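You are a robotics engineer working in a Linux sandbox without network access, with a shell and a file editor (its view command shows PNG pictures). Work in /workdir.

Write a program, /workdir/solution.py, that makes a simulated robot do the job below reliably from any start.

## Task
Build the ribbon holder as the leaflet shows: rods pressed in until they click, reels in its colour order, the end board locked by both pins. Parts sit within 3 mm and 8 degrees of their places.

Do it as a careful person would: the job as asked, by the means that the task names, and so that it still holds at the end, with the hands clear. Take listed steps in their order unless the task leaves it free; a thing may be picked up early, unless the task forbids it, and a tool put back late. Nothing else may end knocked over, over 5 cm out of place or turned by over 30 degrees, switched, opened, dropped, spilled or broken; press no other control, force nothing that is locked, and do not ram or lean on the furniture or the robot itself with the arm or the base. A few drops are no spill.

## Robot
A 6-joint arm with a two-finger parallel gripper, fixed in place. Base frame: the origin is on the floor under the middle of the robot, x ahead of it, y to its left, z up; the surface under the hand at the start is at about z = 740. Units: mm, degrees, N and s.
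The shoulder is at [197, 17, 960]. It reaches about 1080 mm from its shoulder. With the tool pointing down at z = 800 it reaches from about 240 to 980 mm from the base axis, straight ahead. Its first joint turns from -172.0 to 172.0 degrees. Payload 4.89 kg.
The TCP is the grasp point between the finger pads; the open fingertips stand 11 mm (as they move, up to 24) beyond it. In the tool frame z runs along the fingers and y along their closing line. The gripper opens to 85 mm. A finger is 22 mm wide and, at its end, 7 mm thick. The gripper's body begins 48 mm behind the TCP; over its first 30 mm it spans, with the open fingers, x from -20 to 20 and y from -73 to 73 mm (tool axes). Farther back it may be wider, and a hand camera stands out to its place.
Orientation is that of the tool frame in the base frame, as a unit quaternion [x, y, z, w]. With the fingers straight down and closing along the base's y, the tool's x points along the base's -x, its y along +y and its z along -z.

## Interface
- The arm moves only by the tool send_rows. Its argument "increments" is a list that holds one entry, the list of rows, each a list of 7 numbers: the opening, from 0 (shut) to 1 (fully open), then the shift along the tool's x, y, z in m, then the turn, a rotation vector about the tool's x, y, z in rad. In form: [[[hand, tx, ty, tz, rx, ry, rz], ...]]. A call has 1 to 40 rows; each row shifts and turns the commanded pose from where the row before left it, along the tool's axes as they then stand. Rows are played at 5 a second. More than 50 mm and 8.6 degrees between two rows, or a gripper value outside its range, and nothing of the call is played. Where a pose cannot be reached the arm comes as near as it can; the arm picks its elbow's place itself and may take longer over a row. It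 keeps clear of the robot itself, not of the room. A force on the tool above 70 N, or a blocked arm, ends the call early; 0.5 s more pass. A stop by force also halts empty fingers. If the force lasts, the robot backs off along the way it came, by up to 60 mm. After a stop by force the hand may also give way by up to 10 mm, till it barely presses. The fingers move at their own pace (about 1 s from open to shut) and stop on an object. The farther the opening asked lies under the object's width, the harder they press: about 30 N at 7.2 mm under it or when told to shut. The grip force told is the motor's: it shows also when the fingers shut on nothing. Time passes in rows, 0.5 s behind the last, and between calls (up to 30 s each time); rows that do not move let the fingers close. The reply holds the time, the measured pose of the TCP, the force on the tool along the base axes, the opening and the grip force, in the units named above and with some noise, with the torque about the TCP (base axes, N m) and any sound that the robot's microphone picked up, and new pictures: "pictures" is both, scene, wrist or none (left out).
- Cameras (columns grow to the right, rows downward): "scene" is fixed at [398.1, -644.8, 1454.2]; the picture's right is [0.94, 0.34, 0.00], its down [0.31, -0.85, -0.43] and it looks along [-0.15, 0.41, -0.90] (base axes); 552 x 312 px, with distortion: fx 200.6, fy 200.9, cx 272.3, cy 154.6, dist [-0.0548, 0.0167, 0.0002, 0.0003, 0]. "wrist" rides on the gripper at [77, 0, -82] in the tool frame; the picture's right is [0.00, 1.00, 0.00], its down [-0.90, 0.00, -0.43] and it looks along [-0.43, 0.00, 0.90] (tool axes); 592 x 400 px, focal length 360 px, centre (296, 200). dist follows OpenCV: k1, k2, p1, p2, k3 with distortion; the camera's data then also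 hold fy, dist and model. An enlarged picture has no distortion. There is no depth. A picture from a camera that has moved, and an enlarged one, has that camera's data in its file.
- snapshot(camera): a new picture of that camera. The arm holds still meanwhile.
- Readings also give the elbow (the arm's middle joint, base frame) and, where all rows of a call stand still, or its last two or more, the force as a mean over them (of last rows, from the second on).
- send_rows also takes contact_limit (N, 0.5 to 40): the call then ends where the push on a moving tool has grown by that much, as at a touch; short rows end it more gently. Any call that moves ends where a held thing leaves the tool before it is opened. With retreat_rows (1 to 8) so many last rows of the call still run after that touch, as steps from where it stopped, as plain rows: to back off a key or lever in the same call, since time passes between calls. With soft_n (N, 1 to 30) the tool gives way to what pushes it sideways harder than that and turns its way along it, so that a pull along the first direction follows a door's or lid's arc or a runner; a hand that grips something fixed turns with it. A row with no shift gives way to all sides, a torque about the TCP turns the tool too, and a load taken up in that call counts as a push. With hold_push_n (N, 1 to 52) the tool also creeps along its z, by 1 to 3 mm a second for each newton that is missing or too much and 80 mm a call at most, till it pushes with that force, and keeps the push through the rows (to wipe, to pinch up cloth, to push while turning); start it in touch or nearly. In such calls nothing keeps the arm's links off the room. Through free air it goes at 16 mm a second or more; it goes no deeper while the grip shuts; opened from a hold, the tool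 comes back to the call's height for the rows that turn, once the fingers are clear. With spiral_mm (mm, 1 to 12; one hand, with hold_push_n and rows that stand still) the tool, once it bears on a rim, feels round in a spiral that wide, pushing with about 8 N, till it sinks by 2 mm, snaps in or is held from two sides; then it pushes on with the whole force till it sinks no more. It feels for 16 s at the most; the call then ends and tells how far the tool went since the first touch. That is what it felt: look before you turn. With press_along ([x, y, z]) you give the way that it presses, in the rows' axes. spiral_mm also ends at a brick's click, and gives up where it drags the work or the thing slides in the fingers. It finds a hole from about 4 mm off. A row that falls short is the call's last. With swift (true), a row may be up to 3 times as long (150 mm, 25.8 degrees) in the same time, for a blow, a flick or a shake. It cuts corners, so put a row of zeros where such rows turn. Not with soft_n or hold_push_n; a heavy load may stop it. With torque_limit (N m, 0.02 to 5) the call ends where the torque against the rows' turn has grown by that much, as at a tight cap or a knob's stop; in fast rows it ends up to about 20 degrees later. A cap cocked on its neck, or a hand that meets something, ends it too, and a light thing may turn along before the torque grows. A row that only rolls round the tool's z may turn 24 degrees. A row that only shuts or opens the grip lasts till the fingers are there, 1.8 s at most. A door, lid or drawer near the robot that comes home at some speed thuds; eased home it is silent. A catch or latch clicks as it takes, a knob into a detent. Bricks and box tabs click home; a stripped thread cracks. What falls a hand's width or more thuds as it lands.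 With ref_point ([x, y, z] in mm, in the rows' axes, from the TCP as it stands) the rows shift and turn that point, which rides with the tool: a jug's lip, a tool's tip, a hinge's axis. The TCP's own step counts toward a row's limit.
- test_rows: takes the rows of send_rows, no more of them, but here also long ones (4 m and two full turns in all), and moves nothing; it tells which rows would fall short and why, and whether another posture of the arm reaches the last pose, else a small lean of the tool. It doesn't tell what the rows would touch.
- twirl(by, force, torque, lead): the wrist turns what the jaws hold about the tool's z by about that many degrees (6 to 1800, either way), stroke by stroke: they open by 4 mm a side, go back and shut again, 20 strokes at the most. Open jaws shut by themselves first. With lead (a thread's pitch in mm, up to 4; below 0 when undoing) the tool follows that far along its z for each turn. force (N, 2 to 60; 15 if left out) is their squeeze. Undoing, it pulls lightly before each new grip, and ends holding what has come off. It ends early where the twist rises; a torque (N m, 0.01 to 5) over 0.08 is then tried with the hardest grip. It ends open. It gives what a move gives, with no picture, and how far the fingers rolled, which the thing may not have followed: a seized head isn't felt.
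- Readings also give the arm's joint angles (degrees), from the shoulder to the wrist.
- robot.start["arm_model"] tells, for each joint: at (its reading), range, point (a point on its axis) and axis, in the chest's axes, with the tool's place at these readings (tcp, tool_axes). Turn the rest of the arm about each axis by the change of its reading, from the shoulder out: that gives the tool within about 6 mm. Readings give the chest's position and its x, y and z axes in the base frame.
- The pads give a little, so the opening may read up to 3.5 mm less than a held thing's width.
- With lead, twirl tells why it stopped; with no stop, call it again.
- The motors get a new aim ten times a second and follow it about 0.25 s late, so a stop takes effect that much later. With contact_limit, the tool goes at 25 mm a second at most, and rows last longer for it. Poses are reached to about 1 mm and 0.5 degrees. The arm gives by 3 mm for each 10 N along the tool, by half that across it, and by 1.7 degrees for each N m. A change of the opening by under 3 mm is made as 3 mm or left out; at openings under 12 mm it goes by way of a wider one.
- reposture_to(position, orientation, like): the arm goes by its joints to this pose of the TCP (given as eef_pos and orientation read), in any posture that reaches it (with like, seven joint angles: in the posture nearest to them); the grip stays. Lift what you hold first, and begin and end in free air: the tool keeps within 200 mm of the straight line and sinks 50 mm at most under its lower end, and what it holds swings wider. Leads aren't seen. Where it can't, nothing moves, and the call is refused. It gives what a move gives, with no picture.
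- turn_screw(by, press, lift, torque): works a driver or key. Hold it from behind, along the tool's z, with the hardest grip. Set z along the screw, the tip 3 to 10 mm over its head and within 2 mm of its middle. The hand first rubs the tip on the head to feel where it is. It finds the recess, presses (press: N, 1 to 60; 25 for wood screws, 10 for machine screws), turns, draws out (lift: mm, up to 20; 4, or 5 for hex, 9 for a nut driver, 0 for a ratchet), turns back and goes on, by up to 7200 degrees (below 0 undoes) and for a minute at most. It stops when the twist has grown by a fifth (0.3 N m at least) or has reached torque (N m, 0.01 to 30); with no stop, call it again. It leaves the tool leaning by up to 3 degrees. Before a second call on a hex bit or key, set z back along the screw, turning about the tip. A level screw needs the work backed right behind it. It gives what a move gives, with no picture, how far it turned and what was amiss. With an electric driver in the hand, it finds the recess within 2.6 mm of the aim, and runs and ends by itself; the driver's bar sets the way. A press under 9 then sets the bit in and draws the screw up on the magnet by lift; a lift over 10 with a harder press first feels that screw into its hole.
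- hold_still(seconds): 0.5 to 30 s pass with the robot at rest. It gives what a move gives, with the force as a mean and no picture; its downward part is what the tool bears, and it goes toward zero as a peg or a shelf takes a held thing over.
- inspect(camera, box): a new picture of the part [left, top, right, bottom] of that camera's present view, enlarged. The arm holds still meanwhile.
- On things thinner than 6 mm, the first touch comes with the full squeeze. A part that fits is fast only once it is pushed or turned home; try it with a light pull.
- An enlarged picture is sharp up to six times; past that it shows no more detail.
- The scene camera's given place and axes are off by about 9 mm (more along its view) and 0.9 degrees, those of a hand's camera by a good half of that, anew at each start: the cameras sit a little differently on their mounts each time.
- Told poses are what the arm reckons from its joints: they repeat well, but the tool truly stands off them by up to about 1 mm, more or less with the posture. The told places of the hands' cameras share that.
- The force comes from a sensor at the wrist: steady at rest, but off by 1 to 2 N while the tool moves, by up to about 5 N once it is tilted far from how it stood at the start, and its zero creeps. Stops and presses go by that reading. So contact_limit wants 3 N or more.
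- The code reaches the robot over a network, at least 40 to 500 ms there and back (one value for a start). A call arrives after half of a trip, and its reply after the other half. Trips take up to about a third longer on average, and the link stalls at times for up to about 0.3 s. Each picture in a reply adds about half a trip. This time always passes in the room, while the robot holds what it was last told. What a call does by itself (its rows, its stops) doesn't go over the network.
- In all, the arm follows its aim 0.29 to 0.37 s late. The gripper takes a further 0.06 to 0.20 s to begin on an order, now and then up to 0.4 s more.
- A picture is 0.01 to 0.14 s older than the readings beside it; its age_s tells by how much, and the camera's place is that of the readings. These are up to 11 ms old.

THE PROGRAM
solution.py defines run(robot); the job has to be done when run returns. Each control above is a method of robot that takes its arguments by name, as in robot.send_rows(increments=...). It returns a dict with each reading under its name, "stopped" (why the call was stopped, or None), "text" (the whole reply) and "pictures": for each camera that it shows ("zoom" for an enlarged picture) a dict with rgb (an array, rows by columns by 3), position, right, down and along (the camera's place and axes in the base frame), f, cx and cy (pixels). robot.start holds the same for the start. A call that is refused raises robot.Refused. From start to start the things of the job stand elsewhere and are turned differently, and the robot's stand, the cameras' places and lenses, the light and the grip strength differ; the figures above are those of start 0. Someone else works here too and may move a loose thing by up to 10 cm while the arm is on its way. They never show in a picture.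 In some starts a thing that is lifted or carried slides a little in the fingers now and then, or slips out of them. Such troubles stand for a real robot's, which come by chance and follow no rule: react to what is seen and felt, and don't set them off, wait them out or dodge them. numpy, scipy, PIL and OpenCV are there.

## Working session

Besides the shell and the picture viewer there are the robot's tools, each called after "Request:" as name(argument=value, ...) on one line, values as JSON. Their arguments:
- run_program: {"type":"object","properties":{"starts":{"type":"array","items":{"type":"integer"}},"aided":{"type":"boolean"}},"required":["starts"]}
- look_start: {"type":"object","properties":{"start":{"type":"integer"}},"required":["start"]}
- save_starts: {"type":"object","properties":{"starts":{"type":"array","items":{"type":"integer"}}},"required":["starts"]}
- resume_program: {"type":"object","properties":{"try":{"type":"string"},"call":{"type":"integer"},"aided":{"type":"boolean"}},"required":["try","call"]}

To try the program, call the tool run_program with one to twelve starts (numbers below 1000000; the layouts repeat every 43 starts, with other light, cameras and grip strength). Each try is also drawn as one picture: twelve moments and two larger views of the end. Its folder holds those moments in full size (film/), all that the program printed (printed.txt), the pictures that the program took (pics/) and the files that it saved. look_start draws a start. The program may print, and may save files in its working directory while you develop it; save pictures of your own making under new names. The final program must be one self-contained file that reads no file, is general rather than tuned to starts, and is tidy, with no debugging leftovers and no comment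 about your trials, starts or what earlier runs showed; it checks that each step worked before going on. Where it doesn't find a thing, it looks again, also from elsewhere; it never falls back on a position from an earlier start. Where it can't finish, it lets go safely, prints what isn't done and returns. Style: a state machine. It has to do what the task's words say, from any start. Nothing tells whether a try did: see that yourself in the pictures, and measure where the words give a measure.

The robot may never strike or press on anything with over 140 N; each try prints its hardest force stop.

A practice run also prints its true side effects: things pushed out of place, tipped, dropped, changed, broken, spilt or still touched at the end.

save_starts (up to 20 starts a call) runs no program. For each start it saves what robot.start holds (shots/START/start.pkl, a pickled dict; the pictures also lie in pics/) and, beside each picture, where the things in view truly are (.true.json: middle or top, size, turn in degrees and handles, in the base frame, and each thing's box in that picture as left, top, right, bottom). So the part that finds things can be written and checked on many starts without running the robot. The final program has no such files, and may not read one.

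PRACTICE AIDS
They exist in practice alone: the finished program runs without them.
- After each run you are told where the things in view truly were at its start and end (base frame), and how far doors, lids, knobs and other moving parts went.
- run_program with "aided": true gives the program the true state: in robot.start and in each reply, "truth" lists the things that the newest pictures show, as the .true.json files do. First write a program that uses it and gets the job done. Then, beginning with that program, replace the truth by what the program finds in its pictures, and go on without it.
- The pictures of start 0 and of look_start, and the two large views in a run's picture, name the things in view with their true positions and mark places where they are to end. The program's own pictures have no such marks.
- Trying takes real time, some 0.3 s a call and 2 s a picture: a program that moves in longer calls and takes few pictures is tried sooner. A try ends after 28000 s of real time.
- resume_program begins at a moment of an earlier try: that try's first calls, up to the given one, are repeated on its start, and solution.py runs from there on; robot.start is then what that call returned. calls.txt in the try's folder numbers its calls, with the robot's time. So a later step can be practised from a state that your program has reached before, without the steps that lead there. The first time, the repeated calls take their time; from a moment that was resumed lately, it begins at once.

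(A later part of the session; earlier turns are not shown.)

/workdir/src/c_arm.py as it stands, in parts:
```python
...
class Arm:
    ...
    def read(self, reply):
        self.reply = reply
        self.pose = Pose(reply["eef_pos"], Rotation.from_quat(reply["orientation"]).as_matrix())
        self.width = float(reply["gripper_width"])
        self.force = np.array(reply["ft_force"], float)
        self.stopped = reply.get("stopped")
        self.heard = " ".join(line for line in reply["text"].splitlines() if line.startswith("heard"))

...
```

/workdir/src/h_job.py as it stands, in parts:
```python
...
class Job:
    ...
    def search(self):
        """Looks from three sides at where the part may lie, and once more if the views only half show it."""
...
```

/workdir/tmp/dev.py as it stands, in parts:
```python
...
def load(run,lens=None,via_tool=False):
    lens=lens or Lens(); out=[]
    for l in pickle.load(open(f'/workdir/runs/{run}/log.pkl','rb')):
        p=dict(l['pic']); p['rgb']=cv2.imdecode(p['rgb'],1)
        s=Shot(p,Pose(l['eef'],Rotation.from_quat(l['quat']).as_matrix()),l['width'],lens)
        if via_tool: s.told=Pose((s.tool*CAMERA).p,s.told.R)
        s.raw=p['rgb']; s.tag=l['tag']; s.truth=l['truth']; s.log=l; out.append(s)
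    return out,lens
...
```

Request:
run_program(starts=[114,115,116,117,118,119,120,121,122,123,124,125], aided=true)

```text
start 114: the program ran to its end; ended at 548 s after 261 calls; force stops 0; side effects: none; picture: runs/029_start114/film.png
truly, at the start (base frame, mm): locking pin middle [458.0, 410.0, 761.0], turned 66.0 degrees; locking pin middle [500.0, 215.0, 766.0], turned -95.0 degrees; end board middle [436.0, 136.0, 791.0], turned -95.0 degrees; red ribbon reel middle [506.0, 841.0, 776.0], turned 160.0 degrees; yellow ribbon reel middle [398.0, 760.0, 776.0], turned 160.0 degrees; blue ribbon reel middle [414.0, 830.0, 776.0], turned 160.0 degrees; purple ribbon reel middle [480.0, 722.0, 776.0], turned 160.0 degrees; orange ribbon reel middle [429.0, 901.0, 776.0], turned 160.0 degrees; pink ribbon reel middle [493.0, 783.0, 776.0], turned 160.0 degrees; holder rod middle [390.0, 239.0, 771.0], turned 84.0 degrees; holder rod middle [442.0, 234.0, 771.0], turned 84.0 degrees; ribbon holder leaflet middle [742.0, 450.0, 873.0], turned -83.0 degrees; rod rest middle [442.0, 208.0, 755.0], turned -95.0 degrees
truly, at the end (base frame, mm): locking pin middle [487.0, 472.0, 764.0], turned 67.0 degrees; locking pin middle [363.0, 472.0, 764.0], turned -94.0 degrees; end board middle [425.0, 489.0, 790.0], turned 90.0 degrees; red ribbon reel middle [387.0, 583.0, 791.0], turned 0.0 degrees; yellow ribbon reel middle [387.0, 557.0, 791.0], turned 1.0 degrees; green ribbon reel middle [387.0, 532.0, 791.0], turned 150.0 degrees; blue ribbon reel middle [387.0, 507.0, 791.0], turned 0.0 degrees; purple ribbon reel middle [463.0, 581.0, 791.0], turned 180.0 degrees; orange ribbon reel middle [463.0, 548.0, 791.0], turned 149.0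 degrees; pink ribbon reel middle [463.0, 512.0, 791.0], turned 7.0 degrees; holder rod middle [387.0, 543.0, 792.0], turned 99.0 degrees; holder rod middle [463.0, 543.0, 792.0], turned 6.0 degrees; rod rest middle [442.0, 208.0, 755.0], turned -95.0 degrees; ribbon holder leaflet middle [742.0, 450.0, 873.0], turned -83.0 degrees; reel cradle middle [456.0, 821.0, 748.0], turned -102.0 degrees
The ribbon holder is built.

start 115: the program ran to its end; ended at 552 s after 257 calls; force stops 0; side effects: none; picture: runs/029_start115/film.png
truly, at the start (base frame, mm): locking pin middle [503.0, 311.0, 761.0], turned 130.0 degrees; locking pin middle [547.0, 197.0, 761.0], turned -168.0 degrees; end board middle [321.0, 84.0, 791.0], turned -88.0 degrees; red ribbon reel middle [457.0, 695.0, 776.0], turned 164.0 degrees; yellow ribbon reel middle [355.0, 607.0, 776.0], turned 164.0 degrees; green ribbon reel middle [466.0, 754.0, 776.0], turned 164.0 degrees; blue ribbon reel middle [366.0, 678.0, 776.0], turned 164.0 degrees; purple ribbon reel middle [439.0, 574.0, 776.0], turned 164.0 degrees; orange ribbon reel middle [376.0, 750.0, 776.0], turned 164.0 degrees; pink ribbon reel middle [448.0, 636.0, 776.0], turned 164.0 degrees; holder rod middle [262.0, 180.0, 771.0], turned 91.0 degrees; holder rod middle [314.0, 182.0, 771.0], turned 91.0 degrees; reel cradle middle [409.0, 672.0, 748.0], turned -99.0 degrees
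truly, at the end (base frame, mm): locking pin middle [487.0, 372.0, 764.0], turned 130.0 degrees; locking pin middle [363.0, 372.0, 764.0], turned -168.0 degrees; end board middle [426.0, 387.0, 790.0], turned -90.0 degrees; red ribbon reel middle [387.0, 484.0, 791.0], turned 3.0 degrees; yellow ribbon reel middle [387.0, 458.0, 791.0], turned 177.0 degrees; green ribbon reel middle [387.0, 433.0, 791.0], turned 177.0 degrees; blue ribbon reel middle [387.0, 407.0, 791.0], turned 2.0 degrees; purple ribbon reel middle [463.0, 481.0, 791.0], turned 180.0 degrees; orange ribbon reel middle [463.0, 447.0, 791.0], turned 180.0 degrees; pink ribbon reel middle [463.0, 412.0, 791.0], turned 98.0 degrees; holder rod middle [387.0, 443.0, 792.0], turned 177.0 degrees; holder rod middle [463.0, 443.0, 792.0], turned 115.0 degrees; rod rest middle [317.0, 156.0, 755.0], turned -88.0 degrees; ribbon holder leaflet middle [700.0, 369.0, 873.0], turned -96.0 degrees; reel cradle middle [409.0, 672.0, 748.0], turned -99.0 degrees
The ribbon holder is built.

start 116: the program ran to its end; ended at 541 s after 304 calls; force stops 0; side effects: none; picture: runs/029_start116/film.png
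truly, at the start (base frame, mm): locking pin middle [227.0, -561.0, 761.0], turned -86.0 degrees; locking pin middle [63.0, -653.0, 761.0], turned 71.0 degrees; end board middle [-2.0, -432.0, 791.0], turned 175.0 degrees; red ribbon reel middle [663.0, -522.0, 776.0], turned 68.0 degrees; yellow ribbon reel middle [587.0, -411.0, 776.0], turned 68.0 degrees; green ribbon reel middle [721.0, -537.0, 776.0], turned 68.0 degrees; blue ribbon reel middle [657.0, -429.0, 776.0], turned 68.0 degrees; purple ribbon reel middle [545.0, -491.0, 776.0], turned 68.0 degrees; orange ribbon reel middle [726.0, -447.0, 776.0], turned 68.0 degrees; pink ribbon reel middle [606.0, -507.0, 776.0], turned 68.0 degrees; holder rod middle [101.0, -387.0, 771.0], turned -7.0 degrees; holder rod middle [97.0, -439.0, 771.0], turned -7.0 degrees; rod rest middle [70.0, -438.0, 755.0], turned 175.0 degrees; ribbon holder leaflet middle [404.0, -749.0, 873.0], turned -180.0 degrees
truly, at the end (base frame, mm): locking pin middle [322.0, -537.0, 764.0], turned -86.0 degrees; locking pin middle [322.0, -413.0, 764.0], turned 70.0 degrees; end board middle [338.0, -474.0, 790.0], turned 0.0 degrees; red ribbon reel middle [434.0, -437.0, 791.0], turned -89.0 degrees; yellow ribbon reel middle [409.0, -437.0, 791.0], turned -89.0 degrees; green ribbon reel middle [384.0, -437.0, 791.0], turned -90.0 degrees; blue ribbon reel middle [358.0, -437.0, 791.0], turned -90.0 degrees; purple ribbon reel middle [432.0, -513.0, 791.0], turned -60.0 degrees; orange ribbon reel middle [398.0, -513.0, 791.0], turned -72.0 degrees; pink ribbon reel middle [363.0, -513.0, 791.0], turned -90.0 degrees; holder rod middle [393.0, -437.0, 792.0], turned -89.0 degrees; holder rod middle [393.0, -513.0, 792.0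], turned -75.0 degrees; rod rest middle [70.0, -439.0, 755.0], turned 175.0 degrees; ribbon holder leaflet middle [404.0, -749.0, 873.0], turned -180.0 degrees; reel cradle middle [645.0, -472.0, 748.0], turned 165.0 degrees
The ribbon holder is built.

start 117: the program ran to its end; ended at 463 s after 270 calls; force stops 0; side effects: none; picture: runs/029_start117/film.png
truly, at the start (base frame, mm): locking pin middle [299.0, -457.0, 761.0], turned 93.0 degrees; locking pin middle [189.0, -601.0, 761.0], turned -87.0 degrees; end board middle [78.0, -420.0, 791.0], turned -169.0 degrees; red ribbon reel middle [756.0, -523.0, 776.0], turned 71.0 degrees; yellow ribbon reel middle [673.0, -417.0, 776.0], turned 71.0 degrees; green ribbon reel middle [815.0, -535.0, 776.0], turned 71.0 degrees; blue ribbon reel middle [744.0, -431.0, 776.0], turned 71.0 degrees; purple ribbon reel middle [636.0, -499.0, 776.0], turned 71.0 degrees; orange ribbon reel middle [814.0, -445.0, 776.0], turned 71.0 degrees; pink ribbon reel middle [698.0, -511.0, 776.0], turned 71.0 degrees; holder rod middle [165.0, -348.0, 771.0], turned 9.0 degrees; holder rod middle [174.0, -400.0, 771.0], turned 9.0 degrees
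truly, at the end (base frame, mm): locking pin middle [422.0, -537.0, 764.0], turned 93.0 degrees; locking pin middle [422.0, -413.0, 764.0], turned -86.0 degrees; end board middle [437.0, -475.0, 790.0], turned -180.0 degrees; red ribbon reel middle [536.0, -437.0, 791.0], turned 81.0 degrees; yellow ribbon reel middle [511.0, -437.0, 791.0], turned 80.0 degrees; green ribbon reel middle [481.0, -437.0, 791.0], turned 82.0 degrees; blue ribbon reel middle [456.0, -437.0, 791.0], turned -89.0 degrees; purple ribbon reel middle [532.0, -513.0, 791.0], turned 90.0 degrees; orange ribbon reel middle [498.0, -513.0, 791.0], turned 89.0 degrees; pink ribbon reel middle [464.0, -513.0, 791.0], turned 89.0 degrees; holder rod middle [493.0, -437.0, 792.0], turned 82.0 degrees; holder rod middle [493.0, -513.0, 792.0], turned -88.0 degrees; rod rest middle [149.0, -406.0, 755.0], turned -169.0 degrees; reel cradle middle [735.0, -474.0, 748.0], turned 169.0 degrees; ribbon holder leaflet middle [543.0, -764.0, 873.0], turned -179.0 degrees
The ribbon holder is built.

start 118: the program ran to its end; ended at 535 s after 259 calls; force stops 0; side effects: none; picture: runs/029_start118/film.png
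truly, at the start (base frame, mm): locking pin middle [285.0, -574.0, 761.0], turned 20.0 degrees; locking pin middle [104.0, -614.0, 766.0], turned -179.0 degrees; end board middle [19.0, -557.0, 791.0], turned -179.0 degrees; red ribbon reel middle [723.0, -456.0, 776.0], turned 76.0 degrees; yellow ribbon reel middle [631.0, -357.0, 776.0], turned 76.0 degrees; green ribbon reel middle [782.0, -463.0, 776.0], turned 76.0 degrees; blue ribbon reel middle [703.0, -365.0, 776.0], turned 76.0 degrees; purple ribbon reel middle [602.0, -442.0, 776.0], turned 76.0 degrees; orange ribbon reel middle [774.0, -373.0, 776.0], turned 76.0 degrees; pink ribbon reel middle [664.0, -449.0, 776.0], turned 76.0 degrees; holder rod middle [117.0, -502.0, 771.0], turned -1.0 degrees; holder rod middle [118.0, -554.0, 771.0], turned -1.0 degrees
truly, at the end (base frame, mm): locking pin middle [372.0, -587.0, 764.0], turned 20.0 degrees; locking pin middle [372.0, -463.0, 764.0], turned -180.0 degrees; end board middle [388.0, -526.0, 790.0], turned -180.0 degrees; red ribbon reel middle [484.0, -487.0, 791.0], turned 85.0 degrees; yellow ribbon reel middle [458.0, -487.0, 791.0], turned 89.0 degrees; green ribbon reel middle [433.0, -487.0, 791.0], turned -85.0 degrees; blue ribbon reel middle [407.0, -487.0, 791.0], turned -83.0 degrees; purple ribbon reel middle [482.0, -563.0, 791.0], turned 90.0 degrees; orange ribbon reel middle [448.0, -563.0, 791.0], turned 87.0 degrees; pink ribbon reel middle [413.0, -563.0, 791.0], turned 89.0 degrees; holder rod middle [443.0, -487.0, 792.0], turned 89.0 degrees; holder rod middle [443.0, -563.0, 792.0], turned 88.0 degrees; rod rest middle [91.0, -556.0, 755.0], turned -179.0 degrees; reel cradle middle [698.0, -408.0, 748.0], turned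 174.0 degrees; ribbon holder leaflet middle [524.0, -818.0, 873.0], turned -165.0 degrees
The ribbon holder is built.

start 119: the program ran to its end; ended at 450 s after 259 calls; force stops 0; side effects: none; picture: runs/029_start119/film.png
truly, at the start (base frame, mm): locking pin middle [165.0, -532.0, 766.0], turned -179.0 degrees; locking pin middle [122.0, -617.0, 761.0], turned 107.0 degrees; end board middle [30.0, -477.0, 791.0], turned -179.0 degrees; red ribbon reel middle [707.0, -481.0, 776.0], turned 89.0 degrees; yellow ribbon reel middle [596.0, -406.0, 776.0], turned 89.0 degrees; green ribbon reel middle [767.0, -474.0, 776.0], turned 89.0 degrees; blue ribbon reel middle [667.0, -397.0, 776.0], turned 89.0 degrees; purple ribbon reel middle [586.0, -495.0, 776.0], turned 89.0 degrees; orange ribbon reel middle [739.0, -389.0, 776.0], turned 89.0 degrees; pink ribbon reel middle [649.0, -488.0, 776.0], turned 89.0 degrees; holder rod middle [127.0, -421.0, 771.0], turned 0.0 degrees; holder rod middle [128.0, -473.0, 771.0], turned 0.0 degrees; ribbon holder leaflet middle [354.0, -817.0, 873.0], turned 174.0 degrees; rod rest middle [102.0, -475.0, 755.0], turned -179.0 degrees
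truly, at the end (base frame, mm): locking pin middle [322.0, -587.0, 764.0], turned -179.0 degrees; locking pin middle [322.0, -463.0, 764.0], turned 107.0 degrees; end board middle [338.0, -526.0, 790.0], turned 0.0 degrees; red ribbon reel middle [435.0, -487.0, 791.0], turned -88.0 degrees; yellow ribbon reel middle [408.0, -487.0, 791.0], turned -88.0 degrees; green ribbon reel middle [383.0, -487.0, 791.0], turned -88.0 degrees; blue ribbon reel middle [358.0, -487.0, 791.0], turned -89.0 degrees; purple ribbon reel middle [432.0, -563.0, 791.0], turned 90.0 degrees; orange ribbon reel middle [398.0, -563.0, 791.0], turned 89.0 degrees; pink ribbon reel middle [364.0, -563.0, 791.0], turned 88.0 degrees; holder rod middle [393.0, -487.0, 792.0], turned -88.0 degrees; holder rod middle [393.0, -563.0, 792.0], turned 88.0 degrees; rod rest middle [102.0, -475.0, 755.0], turned -179.0 degrees; ribbon holder leaflet middle [354.0, -817.0, 873.0], turned 174.0 degrees; reel cradle middle [673.0, -441.0, 748.0], turned -173.0 degrees
The ribbon holder is built.

start 120: the program ran to its end; ended at 509 s after 290 calls; force stops 0; side effects: none; picture: runs/029_start120/film.png
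truly, at the start (base frame, mm): locking pin middle [344.0, -404.0, 761.0], turned -6.0 degrees; locking pin middle [182.0, -535.0, 766.0], turned 165.0 degrees; end board middle [116.0, -457.0, 791.0], turned 165.0 degrees; red ribbon reel middle [844.0, -426.0, 776.0], turned 80.0 degrees; yellow ribbon reel middle [746.0, -333.0, 776.0], turned 80.0 degrees; green ribbon reel middle [904.0, -428.0, 776.0], turned 80.0 degrees; blue ribbon reel middle [818.0, -337.0, 776.0], turned 80.0 degrees; purple ribbon reel middle [723.0, -420.0, 776.0], turned 80.0 degrees; orange ribbon reel middle [890.0, -340.0, 776.0], turned 80.0 degrees; pink ribbon reel middle [785.0, -423.0, 776.0], turned 80.0 degrees; holder rod middle [225.0, -431.0, 771.0], turned -16.0 degrees; holder rod middle [211.0, -481.0, 771.0], turned -16.0 degrees
truly, at the end (base frame, mm): locking pin middle [472.0, -537.0, 764.0], turned -5.0 degrees; locking pin middle [472.0, -413.0, 764.0], turned -43.0 degrees; end board middle [490.0, -474.0, 790.0], turned 0.0 degrees; red ribbon reel middle [586.0, -437.0, 791.0], turned -89.0 degrees; yellow ribbon reel middle [561.0, -437.0, 791.0], turned -78.0 degrees; green ribbon reel middle [536.0, -437.0, 791.0], turned -89.0 degrees; blue ribbon reel middle [509.0, -437.0, 791.0], turned -87.0 degrees; purple ribbon reel middle [582.0, -513.0, 791.0], turned 89.0 degrees; orange ribbon reel middle [549.0, -513.0, 791.0], turned 89.0 degrees; pink ribbon reel middle [513.0, -513.0, 791.0], turned 89.0 degrees; holder rod middle [543.0, -437.0, 792.0], turned -79.0 degrees; holder rod middle [543.0, -513.0, 792.0], turned 89.0 degrees; rod rest middle [185.0, -476.0, 755.0], turned 165.0 degrees; ribbon holder leaflet middle [558.0, -763.0, 873.0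], turned -171.0 degrees; reel cradle middle [816.0, -380.0, 748.0], turned 177.0 degrees
The ribbon holder is built.

start 121: the program ran to its end; ended at 518 s after 257 calls; force stops 0; side effects: none; picture: runs/029_start121/film.png
truly, at the start (base frame, mm): locking pin middle [393.0, -522.0, 761.0], turned 111.0 degrees; locking pin middle [270.0, -613.0, 766.0], turned 179.0 degrees; end board middle [187.0, -554.0, 791.0], turned 179.0 degrees; red ribbon reel middle [844.0, -520.0, 776.0], turned 108.0 degrees; yellow ribbon reel middle [714.0, -485.0, 776.0], turned 108.0 degrees; green ribbon reel middle [898.0, -494.0, 776.0], turned 108.0 degrees; blue ribbon reel middle [779.0, -453.0, 776.0], turned 108.0 degrees; purple ribbon reel middle [734.0, -573.0, 776.0], turned 108.0 degrees; orange ribbon reel middle [844.0, -422.0, 776.0], turned 108.0 degrees; pink ribbon reel middle [791.0, -545.0, 776.0], turned 108.0 degrees; holder rod middle [286.0, -501.0, 771.0], turned -2.0 degrees; holder rod middle [285.0, -553.0, 771.0], turned -2.0 degrees; rod rest middle [259.0, -555.0, 755.0], turned 179.0 degrees
truly, at the end (base frame, mm): locking pin middle [472.0, -587.0, 764.0], turned 111.0 degrees; locking pin middle [472.0, -463.0, 764.0], turned 179.0 degrees; end board middle [488.0, -524.0, 790.0], turned 0.0 degrees; red ribbon reel middle [586.0, -487.0, 791.0], turned -90.0 degrees; yellow ribbon reel middle [561.0, -487.0, 791.0], turned 77.0 degrees; green ribbon reel middle [533.0, -487.0, 791.0], turned -89.0 degrees; blue ribbon reel middle [508.0, -487.0, 791.0], turned -47.0 degrees; purple ribbon reel middle [582.0, -563.0, 791.0], turned 87.0 degrees; orange ribbon reel middle [547.0, -563.0, 791.0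], turned 87.0 degrees; pink ribbon reel middle [513.0, -563.0, 791.0], turned 87.0 degrees; holder rod middle [543.0, -487.0, 792.0], turned 81.0 degrees; holder rod middle [543.0, -563.0, 792.0], turned 87.0 degrees; rod rest middle [259.0, -555.0, 755.0], turned 179.0 degrees; ribbon holder leaflet middle [446.0, -814.0, 873.0], turned 165.0 degrees; reel cradle middle [798.0, -493.0, 748.0], turned -154.0 degrees
The ribbon holder is built.

start 122: the program ran to its end; ended at 506 s after 274 calls; force stops 0; side effects: none; picture: runs/029_start122/film.png
truly, at the start (base frame, mm): locking pin middle [187.0, -558.0, 766.0], turned -179.0 degrees; locking pin middle [137.0, -559.0, 766.0], turned -179.0 degrees; end board middle [52.0, -502.0, 791.0], turned -179.0 degrees; red ribbon reel middle [691.0, -416.0, 776.0], turned 72.0 degrees; yellow ribbon reel middle [606.0, -311.0, 776.0], turned 72.0 degrees; green ribbon reel middle [750.0, -426.0, 776.0], turned 72.0 degrees; blue ribbon reel middle [677.0, -324.0, 776.0], turned 72.0 degrees; purple ribbon reel middle [571.0, -395.0, 776.0], turned 72.0 degrees; orange ribbon reel middle [748.0, -336.0, 776.0], turned 72.0 degrees; pink ribbon reel middle [633.0, -406.0, 776.0], turned 72.0 degrees; holder rod middle [149.0, -447.0, 771.0], turned 0.0 degrees; holder rod middle [150.0, -499.0, 771.0], turned 0.0 degrees
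truly, at the end (base frame, mm): locking pin middle [372.0, -537.0, 764.0], turned -179.0 degrees; locking pin middle [372.0, -413.0, 764.0], turned -179.0 degrees; end board middle [387.0, -474.0, 790.0], turned 180.0 degrees; red ribbon reel middle [483.0, -437.0, 791.0], turned -90.0 degrees; yellow ribbon reel middle [458.0, -437.0, 791.0], turned -90.0 degrees; green ribbon reel middle [432.0, -437.0, 791.0], turned -89.0 degrees; blue ribbon reel middle [406.0, -437.0, 791.0], turned -88.0 degrees; purple ribbon reel middle [481.0, -513.0, 791.0], turned 89.0 degrees; orange ribbon reel middle [447.0, -513.0, 791.0], turned -89.0 degrees; pink ribbon reel middle [413.0, -513.0, 791.0], turned -88.0 degrees; holder rod middle [443.0, -437.0, 792.0], turned -85.0 degrees; holder rod middle [443.0, -513.0, 792.0], turned -88.0 degrees; rod rest middle [124.0, -501.0, 755.0], turned -179.0 degrees; ribbon holder leaflet middle [364.0, -761.0, 873.0], turned 169.0 degrees; reel cradle middle [669.0, -367.0, 748.0], turned 170.0 degrees
The ribbon holder is built.

start 123: the program ran to its end; ended at 474 s after 263 calls; force stops 0; side effects: none; picture: runs/029_start123/film.png
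truly, at the start (base frame, mm): locking pin middle [532.0, 352.0, 761.0], turned 44.0 degrees; locking pin middle [401.0, 257.0, 766.0], turned -99.0 degrees; end board middle [331.0, 183.0, 791.0], turned -99.0 degrees; red ribbon reel middle [464.0, 853.0, 776.0], turned -169.0 degrees; yellow ribbon reel middle [413.0, 728.0, 776.0], turned -169.0 degrees; green ribbon reel middle [444.0, 910.0, 776.0], turned -169.0 degrees; blue ribbon reel middle [390.0, 796.0, 776.0], turned -169.0 degrees; purple ribbon reel middle [502.0, 737.0, 776.0], turned -169.0 degrees; orange ribbon reel middle [367.0, 864.0, 776.0], turned -169.0 degrees; pink ribbon reel middle [482.0, 797.0, 776.0], turned -169.0 degrees; holder rod middle [292.0, 288.0, 771.0], turned 80.0 degrees; holder rod middle [344.0, 280.0, 771.0], turned 80.0 degrees
truly, at the end (base frame, mm): locking pin middle [487.0, 472.0, 764.0], turned 44.0 degrees; locking pin middle [363.0, 472.0, 764.0], turned -85.0 degrees; end board middle [425.0, 489.0, 790.0], turned -90.0 degrees; red ribbon reel middle [387.0, 585.0, 791.0], turned 15.0 degrees; yellow ribbon reel middle [387.0, 560.0, 791.0], turned 101.0 degrees; green ribbon reel middle [387.0, 535.0, 791.0], turned 0.0 degrees; blue ribbon reel middle [387.0, 508.0, 791.0], turned 0.0 degrees; purple ribbon reel middle [463.0, 582.0, 791.0], turned 180.0 degrees; orange ribbon reel middle [463.0, 548.0, 791.0], turned 2.0 degrees; pink ribbon reel middle [463.0, 512.0, 791.0], turned 180.0 degrees; holder rod middle [387.0, 543.0, 792.0], turned 142.0 degrees; holder rod middle [463.0, 543.0, 792.0], turned 1.0 degrees; rod rest middle [342.0, 254.0, 755.0], turned -99.0 degrees; ribbon holder leaflet middle [706.0, 549.0, 873.0], turned -78.0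 degrees; reel cradle middle [431.0, 810.0, 748.0], turned -71.0 degrees
The ribbon holder is built.

start 124: the program ran to its end; ended at 494 s after 261 calls; force stops 0; side effects: none; picture: runs/029_start124/film.png
truly, at the start (base frame, mm): locking pin middle [496.0, 364.0, 761.0], turned -142.0 degrees; locking pin middle [628.0, 295.0, 761.0], turned -87.0 degrees; end board middle [332.0, 168.0, 791.0], turned -98.0 degrees; red ribbon reel middle [503.0, 807.0, 776.0], turned 170.0 degrees; yellow ribbon reel middle [410.0, 709.0, 776.0], turned 170.0 degrees; green ribbon reel middle [505.0, 867.0, 776.0], turned 170.0 degrees; blue ribbon reel middle [413.0, 781.0, 776.0], turned 170.0 degrees; purple ribbon reel middle [497.0, 685.0, 776.0], turned 170.0 degrees; orange ribbon reel middle [417.0, 853.0, 776.0], turned 170.0 degrees; pink ribbon reel middle [500.0, 748.0, 776.0], turned 170.0 degrees; holder rod middle [293.0, 273.0, 771.0], turned 80.0 degrees; holder rod middle [344.0, 266.0, 771.0], turned 80.0 degrees
truly, at the end (base frame, mm): locking pin middle [487.0, 472.0, 764.0], turned -142.0 degrees; locking pin middle [363.0, 472.0, 764.0], turned -86.0 degrees; end board middle [425.0, 490.0, 790.0], turned -90.0 degrees; red ribbon reel middle [386.0, 586.0, 791.0], turned 2.0 degrees; yellow ribbon reel middle [387.0, 561.0, 791.0], turned 0.0 degrees; green ribbon reel middle [387.0, 535.0, 791.0], turned 3.0 degrees; blue ribbon reel middle [386.0, 508.0, 791.0], turned 1.0 degrees; purple ribbon reel middle [463.0, 582.0, 791.0], turned 2.0 degrees; orange ribbon reel middle [463.0, 548.0, 791.0], turned 180.0 degrees; pink ribbon reel middle [463.0, 513.0, 791.0], turned 180.0 degrees; holder rod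 middle [387.0, 544.0, 792.0], turned 3.0 degrees; holder rod middle [463.0, 544.0, 792.0], turned 1.0 degrees; rod rest middle [343.0, 240.0, 755.0], turned -98.0 degrees; ribbon holder leaflet middle [709.0, 554.0, 873.0], turned -104.0 degrees; reel cradle middle [457.0, 779.0, 748.0], turned -92.0 degrees
The ribbon holder is built.

start 125: the program ran to its end; ended at 609 s after 275 calls; force stops 0; side effects: none; picture: runs/029_start125/film.png
truly, at the start (base frame, mm): locking pin middle [251.0, -575.0, 761.0], turned 14.0 degrees; locking pin middle [93.0, -575.0, 766.0], turned -164.0 degrees; end board middle [-4.0, -542.0, 791.0], turned -164.0 degrees; red ribbon reel middle [646.0, -537.0, 776.0], turned 95.0 degrees; yellow ribbon reel middle [527.0, -473.0, 776.0], turned 95.0 degrees; green ribbon reel middle [705.0, -524.0, 776.0], turned 95.0 degrees; blue ribbon reel middle [598.0, -457.0, 776.0], turned 95.0 degrees; purple ribbon reel middle [527.0, -563.0, 776.0], turned 95.0 degrees; orange ribbon reel middle [668.0, -442.0, 776.0], turned 95.0 degrees; pink ribbon reel middle [588.0, -550.0, 776.0], turned 95.0 degrees; holder rod middle [76.0, -463.0, 771.0], turned 15.0 degrees; holder rod middle [90.0, -513.0, 771.0], turned 15.0 degrees; reel cradle middle [607.0, -500.0, 748.0], turned -167.0 degrees
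truly, at the end (base frame, mm): locking pin middle [322.0, -513.0, 764.0], turned 31.0 degrees; locking pin middle [322.0, -637.0, 764.0], turned -179.0 degrees; end board middle [340.0, -574.0, 790.0], turned 180.0 degrees; red ribbon reel middle [433.0, -537.0, 791.0], turned -90.0 degrees; yellow ribbon reel middle [408.0, -537.0, 791.0], turned -87.0 degrees; green ribbon reel middle [383.0, -537.0, 791.0], turned -90.0 degrees; blue ribbon reel middle [358.0, -537.0, 791.0], turned -87.0 degrees; purple ribbon reel middle [432.0, -613.0, 791.0], turned 90.0 degrees; orange ribbon reel middle [399.0, -613.0, 791.0], turned 89.0 degrees; pink ribbon reel middle [364.0, -613.0, 791.0], turned 89.0 degrees; holder rod middle [393.0, -537.0, 792.0], turned -87.0 degrees; holder rod middle [393.0, -613.0, 792.0], turned -82.0 degrees; rod rest middle [66.0, -522.0, 755.0], turned -164.0 degrees; ribbon holder leaflet middle [271.0, -819.0, 873.0], turned 173.0 degrees; reel cradle middle [608.0, -501.0, 748.0], turned -168.0 degrees
The ribbon holder is built.
```

```bash
cd /workdir && python3 odd.py 029 | cut -c1-220; for n in 114 122; do echo == $n; grep -A2 -E "(fit_reel|check) .* reel|fit_board|check end" runs/029_start$n/trace.txt | grep -E "rows|proud|fit_" | cut -c1-150; done
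```

```text
== 029_start114 cpu 24.06859 [548s c261] report 
   [179s c91] carry orange reel | measure 0.51 shift [-0.6  0.1 -1. ] turn [-0.  -3.4  0.2] holder [-0.6  0.4  0.6] w 53.4 true-est [ 1.6 -0.1 -1.3] tilt 94
== 029_start115 cpu 24.32127 [552s c257] report 
   [62s c32] carry far rod | measure 0.94 shift [-0.2  1.   4.6] turn [ 0.  -1.1  0.4] holder [-0.3 -0.4 -0.6] w 11.5 true-est [0.1 1.2 0.7] tilt 90
== 029_start116 cpu 28.21349 [541s c304] report 
   [204s c123] carry pink reel | rows 19 lim None tcp [-30.6  34.4 141.6] off [-122.2   -3.5   81.2] F [-1.1 -0.9  0.4] w 38.4 stopped in row 8: the held thing left the tool; the commanded pose is  ['hea
   [204s c123] carry pink reel | EXC Slipped stopped in row 8: the held thing left the tool; the commanded pose is now the measured one heard: thud
   [207s c125] after_slip pink reel
   [212s c127] search pink reel
   [212s c127] search pink reel | discover reel pink (array([-127.1,   23.7,   36. ]), 3, array([ 55.1, -15.7,   0.3])) true-est [-0.4  0.9  0.3] tilt 90
== 029_start117 cpu 23.35756 [463s c270] report 
== 029_start118 cpu 23.83507 [535s c259] report 
== 029_start119 cpu 22.82192 [450s c259] report 
== 029_start120 cpu 27.45212 [509s c290] report 
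   [216s c133] back_off red reel
   [270s c162] locate green reel | confirm False reel [-299.   -45.6   22.2] moved [0. 0.] axis [-0.   0.4 57.3] true-est [-6.9  0.3 14.4] tilt 90
   [272s c164] search green reel
   [272s c164] search green reel | discover reel green (array([-305.9,  -45. ,   34.8]), 3, array([-57.2,   3.1,  -0.3])) true-est [-0.  -0.3  1.8] tilt 90
   [440s c260] carry near pin | EXC Slipped stopped in row 16: the held thing left the tool; the commanded pose is now the measured one
   [444s c262] after_slip near pin
   [448s c264] search near pin
   [448s c264] search near pin | discover pin red (array([187.8, -59.8,   8.7]), 3, array([57.3,  2.2,  0. ])) true-est [0.2 0.2 1.1] tilt 87
== 029_start121 cpu 24.21151 [518s c257] report 
== 029_start122 cpu 27.86460 [506s c274] report 
   [146s c89] carry orange reel | EXC Slipped stopped in row 22: the held thing left the tool; the commanded pose is now the measured one
   [151s c91] after_slip orange reel
   [156s c93] search orange reel
   [156s c93] search orange reel | discover reel orange (array([223.8,  35.3,  16.6]), 3, array([-0.1,  0.1, 57.3])) true-est [-0.   0.2  1.1] tilt 180
   [388s c217] carry end board | measure 0.71 shift [-0.4 -0.3  5.3] turn [ 0.2 -0.  -0.1] holder [-0.5 -0.3  0.1] w 11.9 true-est [0.4 0.1 2. ] tilt 0
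== 029_start123 cpu 25.73759 [474s c263] report 
   [292s c167] carry green reel | measure 0.66 shift [0.9 0.3 4.2] turn [-0.  -5.3  0.2] holder [-0.6 -0.2  0.3] w 53.7 true-est [0.3 0.5 0.5] tilt 97
== 029_start124 cpu 26.63283 [494s c261] report 
   [300s c164] carry green reel | measure 0.63 shift [-0.4 -0.3 -0.3] turn [-0.1 -4.1  0. ] holder [-0.3 -0.1  0.8] w 53.1 true-est [ 0.9 -0.7 -0.9] tilt 96
   [376s c204] carry end board | measure 0.72 shift [ 0.  -0.4  7.4] turn [ 0.   0.6 -0.2] holder [ 0.2 -0.4  0.2] w 11.9 true-est [-0.3 -0.2  0.1] tilt 1
== 029_start125 cpu 27.10442 [609s c275] report 
   [24s c14] survey  | discover reel yellow None
   [307s c138] search yellow reel
   [307s c138] search yellow reel | discover reel yellow (array([ -79.4, -100.7,   36.8]), 3, array([-55.9, -12.4,  -0.1])) true-est [ 0.5 -1.2 -0.8] tilt 90
   [478s c217] carry end board | measure 0.79 shift [-1.7 -0.7  0.1] turn [-0.1 -0.4 -0.4] holder [ 0.6 -1.  -0. ] w 11.9 true-est [ 0.2 -2.7  0.3] tilt 0
== 114
[149s c77] fit_reel purple reel
     rows 33 lim 8 tcp [23.1 39.8 59.7] off [ 1.7  0.1 -0.7] F [ 0.4 -0.4  1.2] w 53.0  []
     proud 3.0 true-est [ 3.8 -0.2 -1.9] tilt 90
[195s c98] fit_reel orange reel
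     rows 25 lim 8 tcp [56.2 39.3 59.7] off [-0.6 -0.6 -0.6] F [ 0.4 -0.2  0.9] w 53.4  []
     proud -1.7 true-est [-0.8 -0.1 -1.8] tilt 90
[235s c117] fit_reel pink reel
     rows 16 lim 8 tcp [90.9 38.6 59.3] off [-0.1 -1.1  0.1] F [0.8 1.3 1.7] w 53.4  []
     proud -0.7 true-est [ 0.6  0.1 -1.8] tilt 90
[274s c136] fit_reel red reel
     rows 32 lim 8 tcp [ 19.6 -39.9  60.6] off [-0.4 -1.2  1. ] F [-0.5 -1.  -0.6] w 53.4  []
     proud 2.5 true-est [ 3.3 -0.2 -1.7] tilt 90
[311s c153] fit_reel yellow reel
     rows 26 lim 8 tcp [ 46.7 -39.7  61.1] off [ 0.3 -0.8  0.9] F [-1.2 -1.1 -0.3] w 53.4  []
     proud 2.9 true-est [ 4.4 -0.1 -1.6] tilt 90
[352s c172] fit_reel green reel
     rows 20 lim 8 tcp [ 73.8 -38.6  60. ] off [-0.1  0.1  0.5] F [-1.3 -1.1 -0.1] w 53.4  []
     proud 2.4 true-est [ 3.4 -0.  -1.5] tilt 90
[391s c191] fit_reel blue reel
     rows 13 lim 8 tcp [ 97.5 -39.2  59.1] off [ 0.3 -0.4 -0.4] F [-0.7 -1.2  0.3] w 53.4  []
     proud 2.1 true-est [ 3.4  0.1 -1.5] tilt 90
[432s c210] fit_board end board
     rows 15 lim 4 tcp [137.3   0.6  90.8] off [26.3  0.9  0.1] F [ 0.1 -0.3  0.3] w 12.1 stopped in row 10: the force on the tool changed by as much 
     rows 8 lim 10 tcp [110.9  -1.5  90.7] off [ 0.1 -0.5  0. ] F [ 0.8  0.3 -0.3] w 12.1  []
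     proud -1.3 true-est [-0.3  0.1 -0.6] tilt 0
== 122
[119s c75] fit_reel purple reel
     rows 33 lim 8 tcp [23.9 39.9 60.3] off [-0.4  1.1  0.3] F [ 1.8 -2.8 -2.2] w 53.7  []
     proud -0.8 true-est [-0.   0.6 -0.6] tilt 90
[199s c112] fit_reel orange reel
     rows 25 lim 8 tcp [59.5 38.5 58.1] off [-0.6  0.1 -0.1] F [ 0.4 -2.2  0.5] w 53.7  []
     proud -1.3 true-est [-0.6  0.5 -0.5] tilt 90
[232s c131] fit_reel pink reel
     rows 16 lim 8 tcp [92.2 38.3 60.4] off [-0.6 -0.4  0.1] F [ 0.6 -0.3  0.3] w 53.7  []
     proud -1.3 true-est [-1.2  0.3 -0.5] tilt 90
[262s c148] fit_reel red reel
     rows 32 lim 8 tcp [ 21.4 -40.1  60.6] off [-0.9 -0.2 -0.2] F [-0.7  0.2  1.4] w 53.7  []
     proud 1.5 true-est [ 1.9  0.6 -0.3] tilt 90
[294s c165] fit_reel yellow reel
     rows 26 lim 8 tcp [ 46.4 -39.8  60.4] off [-0.4 -0.  -0.3] F [0.  0.4 0.6] w 53.7  []
     proud 2.5 true-est [ 3.   0.5 -0.2] tilt 90
[328s c184] fit_reel green reel
     rows 20 lim 8 tcp [ 71.4 -39.2  58.9] off [ 0.8  0.5 -0.5] F [-0.2  0.2  0.4] w 53.7  []
     proud 1.1 true-est [ 1.   0.4 -0.2] tilt 90
[361s c203] fit_reel blue reel
     rows 14 lim 8 tcp [ 96.7 -39.   59.1] off [-0.3  0.9 -1.2] F [0.1 0.2 0.5] w 53.2  []
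     proud 2.1 true-est [ 2.   0.3 -0.1] tilt 90
[409s c225] fit_board end board
     rows 16 lim 4 tcp [137.1   0.6  95.6] off [26.7  0.2 -1.1] F [-0.8  1.3  0.8] w 11.9 stopped in row 12: the force on the tool changed by as much 
     rows 3 lim 4 tcp [137.3  -0.4  91.6] off [26.6 -1.1 -5.1] F [-0.1  0.4  0.3] w 16.5  []
     proud 0.3 true-est [ 0.6 -0.8  0.7] tilt 0
```

```bash
cd /workdir && cat tmp/stats.py | head -40; python3 - <<'E'
import json,glob
f=sorted(glob.glob('/workdir/shots/0/pics/*true.json'))
print(f)
d=json.load(open(f[0]))
print(json.dumps(d)[:2500])
E
ls runs/029_start114 start0 start0/pics
```

```text
import json,pickle,numpy as np
for s in range(43):
    T={}
    for c in ('scene','wrist'):
        for t in json.load(open(f'shots/{s}/pics/000_{c}.true.json'))['things']:
            T[(t['name'],tuple(t['centre']))]=t
    d=pickle.load(open(f'shots/{s}/start.pkl','rb'))
    def g(n): return ' '.join(f"({t['centre'][0]:.0f},{t['centre'][1]:.0f},{t['centre'][2]:.0f}|{t['yaw']:.0f})" for k,t in T.items() if k[0]==n)
    print(s,'eef',np.round(d['eef_pos']).astype(int).tolist(),'rest',g('rod rest'),'cr',g('reel cradle'),'pur',g('purple ribbon reel'),'pins',g('locking pin'),'leaf',g('ribbon holder leaflet'))
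    names=set(k[0] for k in T)
    if s==0: alln=set()
    alln|=names
print(alln)
['/workdir/shots/0/pics/000_scene.true.json', '/workdir/shots/0/pics/000_wrist.true.json']
{"time_s": 0.0, "things": [{"name": "locking pin", "centre": [241.0, -489.0, 761.0], "size": [18.0, 18.0, 43.0], "yaw": -150.0, "tilt": 0, "foot_top_z": [740.0, 783.0], "box": [241, 182, 247, 189]}, {"name": "locking pin", "centre": [248.0, -654.0, 761.0], "size": [18.0, 18.0, 43.0], "yaw": -146.0, "tilt": 0, "foot_top_z": [740.0, 783.0], "box": [223, 230, 230, 236]}, {"name": "end board", "centre": [-2.0, -504.0, 791.0], "size": [12.0, 156.0, 72.0], "yaw": 178.0, "tilt": 0, "foot_top_z": [755.0, 827.0], "box": [163, 145, 195, 189]}, {"name": "red ribbon reel", "centre": [672.0, -581.0, 776.0], "size": [54.0, 54.0, 25.0], "yaw": 63.0, "tilt": 90, "foot_top_z": [749.0, 803.0], "box": [353, 246, 372, 266]}, {"name": "yellow ribbon reel", "centre": [605.0, -464.0, 776.0], "size": [54.0, 54.0, 25.0], "yaw": 63.0, "tilt": 90, "foot_top_z": [749.0, 803.0], "box": [340, 204, 357, 221]}, {"name": "green ribbon reel", "centre": [729.0, -601.0, 776.0], "size": [54.0, 54.0, 25.0], "yaw": 63.0, "tilt": 90, "foot_top_z": [749.0, 803.0], "box": [370, 258, 390, 281]}, {"name": "blue ribbon reel", "centre": [673.0, -488.0, 776.0], "size": [54.0, 54.0, 25.0], "yaw": 63.0, "tilt": 90, "foot_top_z": [749.0, 803.0], "box": [359, 217, 376, 236]}, {"name": "purple ribbon reel", "centre": [557.0, -541.0, 776.0], "size": [54.0, 54.0, 34.0], "yaw": 63.0, "tilt": 90, "foot_top_z": [749.0, 803.0], "box": [319, 220, 339, 241]}, {"name": "orange ribbon reel", "centre": [741.0, -512.0, 776.0], "size": [54.0, 54.0, 34.0], "yaw": 63.0, "tilt": 90, "foot_top_z": [749.0, 803.0], "box": [377, 230, 399, 251]}, {"name": "pink ribbon reel",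 "centre": [616.0, -562.0, 776.0], "size": [54.0, 54.0, 34.0], "yaw": 63.0, "tilt": 90, "foot_top_z": [749.0, 803.0], "box": [336, 233, 356, 255]}, {"name": "holder rod", "centre": [98.0, -453.0, 771.0], "size": [12.0, 12.0, 137.0], "yaw": -4.0, "tilt": 90, "foot_top_z": [765.0, 777.0], "box": [195, 157, 203, 162]}, {"name": "holder rod", "centre": [96.0, -505.0, 771.0], "size": [12.0, 12.0, 137.0], "yaw": -4.0, "tilt": 90, "foot_top_z": [765.0, 777.0], "box": [189, 169, 222, 184]}, {"name": "rod rest", "centre": [70.0, -506.0, 755.0], "size": [200.0, 176.0, 31.0], "yaw": 178.0, "tilt": 0, "foot_top_z": [740.0, 771.0], "box": [165, 149, 235, 209]}, {"name": "ribbon holder leaflet", "centre": [289.0, -874.0, 873.0], "size": [420.0, 193.0, 265.0], "yaw": 179.0, "tilt": 0, "foot_top_z": [740.0, 1005.0], "box": [86, 250, 290, 317]}]}
runs/029_start114:
calls.txt
film
film.png
log.pkl
pics
printed.txt
solution.py
trace.txt

start0:
pics

start0/pics:
000_scene.json
000_scene.png
000_wrist.json
000_wrist.png
```

```bash
cd /workdir && cat > tmp/acc.py <<'E'
import sys,re,glob
import numpy as np
np.set_printoptions(suppress=True,linewidth=200,precision=1)
def nums(s): return [float(x) for x in re.findall(r'-?\d+\.?\d*(?:e-?\d+)?',s)]
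rows={}
for d in sorted(sum((glob.glob(f'/workdir/runs/{a}*') for a in sys.argv[1:]),[])):
    L=open(d+'/trace.txt').read().splitlines(); state=''; cur={}
    for l in L:
        if l.startswith('['): state=l; continue
        m=re.search(r'\] (\w+) (\w+) reel',state)
        if not m: continue
        st,c=m.groups()
        if st=='carry' and 'measure' in l and 'true-est' in l:
            n=nums(l.split('true-est')[1]); cur=dict(te=n[0],tilt=n[3]); cur['site']=nums(l.split('holder')[1])[0]; cur['turn']=nums(l.split('turn')[1])[1]
        if st=='fit_reel' and 'rows' in l and 'lim 8' in l:
            cur['off']=nums(l.split('off')[1])[0]; cur['tcp']=nums(l.split('tcp')[1])[0]; cur['F']=nums(l.split(' F ')[1])[0]
        if st=='check' and 'proud' in l and 'true-est' in l and 'None' not in l and 'off' in cur and 'te' in cur:
            rows.setdefault(c,[]).append((d.split('/')[-1],cur['te'],cur['site'],cur['off'],cur['F'],cur['turn'],cur['tilt']-90,nums(l.split('proud')[1])[0],nums(l.split('true-est')[1])[0])); cur={}
print('      te site off F turn tilt proud true')
for c,r in rows.items():
    a=np.array([x[1:] for x in r]); print(c,len(a),'mean',a.mean(0),'sd',a.std(0),'max',a[:,-1].max(), 'min',a[:,-1].min(), 'jump',np.round(np.mean(a[:,7]-a[:,0]-a[:,1]-a[:,2]),1),np.round(np.std(a[:,7]-a[:,0]-a[:,1]-a[:,2]),1),'seen-true',np.round([np.mean(a[:,6]-a[:,7]),np.std(a[:,6]-a[:,7])],1))
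for x in rows['red']: print(x[0],np.array(x[1:]))
E
python3 tmp/acc.py 021 022 029
```

```text
      te site off F turn tilt proud true
purple 32 mean [ 0.3 -0.5 -0.1  1.6  0.5  0.2 -0.4  0.1] sd [0.6 0.4 0.7 1.5 0.3 0.4 1.1 1.1] max 3.8 min -1.5 jump 0.4 0.5 seen-true [-0.5  0.6]
orange 32 mean [ 0.3 -0.5 -0.4  0.5  0.4  0.2 -0.9 -0.5] sd [0.8 0.4 0.8 0.9 0.4 0.5 1.3 1.3] max 2.8 min -3.1 jump 0.0 0.8 seen-true [-0.3  0.7]
pink 32 mean [ 0.  -0.5 -0.3  0.5  0.4  0.3 -1.  -0.7] sd [0.7 0.4 0.5 0.8 0.3 0.7 1.  1.2] max 2.6 min -3.0 jump 0.0 0.8 seen-true [-0.3  0.7]
red 32 mean [ 0.2 -0.5 -0.4  0.8  0.6  0.4  1.7  1.7] sd [0.7 0.3 0.6 1.5 0.6 0.7 1.  1.2] max 3.6 min -1.4 jump 2.4 0.9 seen-true [-0.1  0.6]
yellow 32 mean [ 0.3 -0.5  0.2  0.6  0.4  0.6  2.2  2.2] sd [0.6 0.3 0.7 1.3 1.  1.1 2.3 2.2] max 5.2 min -1.7 jump 2.2 1.8 seen-true [0.  0.7]
green 32 mean [ 0.2 -0.5  0.1  0.4  0.5  0.5  1.6  1.7] sd [0.8 0.3 0.6 1.1 0.7 1.1 1.5 1.8] max 5.2 min -3.3 jump 1.9 1.6 seen-true [-0.1  0.6]
blue 32 mean [ 0.2 -0.5 -0.1  0.4  0.7  0.5  1.1  1.2] sd [0.7 0.3 0.3 1.  0.8 1.2 1.5 1.8] max 4.3 min -1.9 jump 1.6 1.6 seen-true [-0.1  0.7]
021_start0 [-0.2 -0.5 -0.7 -1.4  1.   1.   1.4  1.4]
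021_start11 [ 0.3 -0.5  0.2  2.2  0.9  0.   2.3  2.2]
021_start12 [-0.5  0.2 -0.4  4.5  1.1  0.   2.2  2.7]
021_start13 [-0.8 -0.3 -0.2  2.3  0.8  0.   1.8  0.4]
021_start14 [ 0.5 -0.4 -0.6  0.3  0.9  0.   1.2  1.6]
021_start15 [-0.1 -1.  -0.8  1.  -1.6  3.   0.6  1.3]
021_start16 [ 0.9 -0.1 -1.  -0.7  0.6  0.   1.2  1.9]
021_start6 [ 1.4 -0.3 -0.4  0.6  0.   1.   3.   3. ]
021_start9 [-0.4 -0.4  1.7  3.3  0.3  2.   1.3  1.1]
022_start17 [ 0.1 -0.  -1.1 -1.1  0.9  0.   1.1  0.9]
022_start18 [ 0.6 -0.4  0.1  1.3  0.6  1.   3.1  3.6]
022_start19 [ 1.  -0.6 -0.8  2.6  0.7  0.   1.7  2.1]
022_start20 [-1.2 -0.5  0.5 -0.7  0.3  0.   3.4  2.2]
022_start21 [ 0.2 -0.9 -0.4  2.8  0.8  0.  -0.9 -1. ]
022_start22 [-1.1 -0.3 -0.9  0.1  1.   0.   0.8  0. ]
022_start23 [-0.  -0.6 -0.9  2.1  1.3  0.   2.   1.4]
022_start24 [ 0.8 -0.4 -0.3 -0.1  0.5  0.   2.2  3.6]
022_start25 [ 0.6 -0.9 -0.4  0.9  0.8  0.   2.1  2.6]
022_start26 [ 0.6 -0.4 -1.   0.7  1.1  0.   0.8  1.1]
022_start27 [ 0.6 -0.6 -0.6  0.1  0.1  1.   1.1  1.4]
029_start114 [ 0.9 -1.  -0.4 -0.5  0.7  0.   2.5  3.3]
029_start115 [ 1.3 -0.4 -0.6 -0.5  1.4  0.   1.7  1.6]
029_start116 [-0.5 -0.8  1.1  1.8  0.6  0.   3.5  2.8]
029_start117 [ 0.4 -0.8 -0.7 -0.5  0.3  1.   2.   2.2]
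029_start118 [ 0.3 -0.8 -0.7 -0.6  1.1  0.   1.4  1.5]
029_start119 [ 0.6 -0.5 -1.1  2.5  0.1  0.   1.1  0.9]
029_start120 [-1.3 -0.3  0.1  0.6 -0.3  1.  -0.7 -1.4]
029_start121 [-0.6 -0.5 -0.5 -0.2  0.6  1.   1.8  1.4]
029_start122 [ 0.7 -0.6 -0.9 -0.7  1.   0.   1.5  1.9]
029_start123 [-0.  -0.4 -1.  -0.5  1.2  0.   1.1  1.2]
029_start124 [-0.1 -0.1  0.2 -0.4  0.8  0.   3.1  3.2]
029_start125 [ 0.9 -0.6 -0.2  2.4  0.5  0.   1.9  3.1]
```

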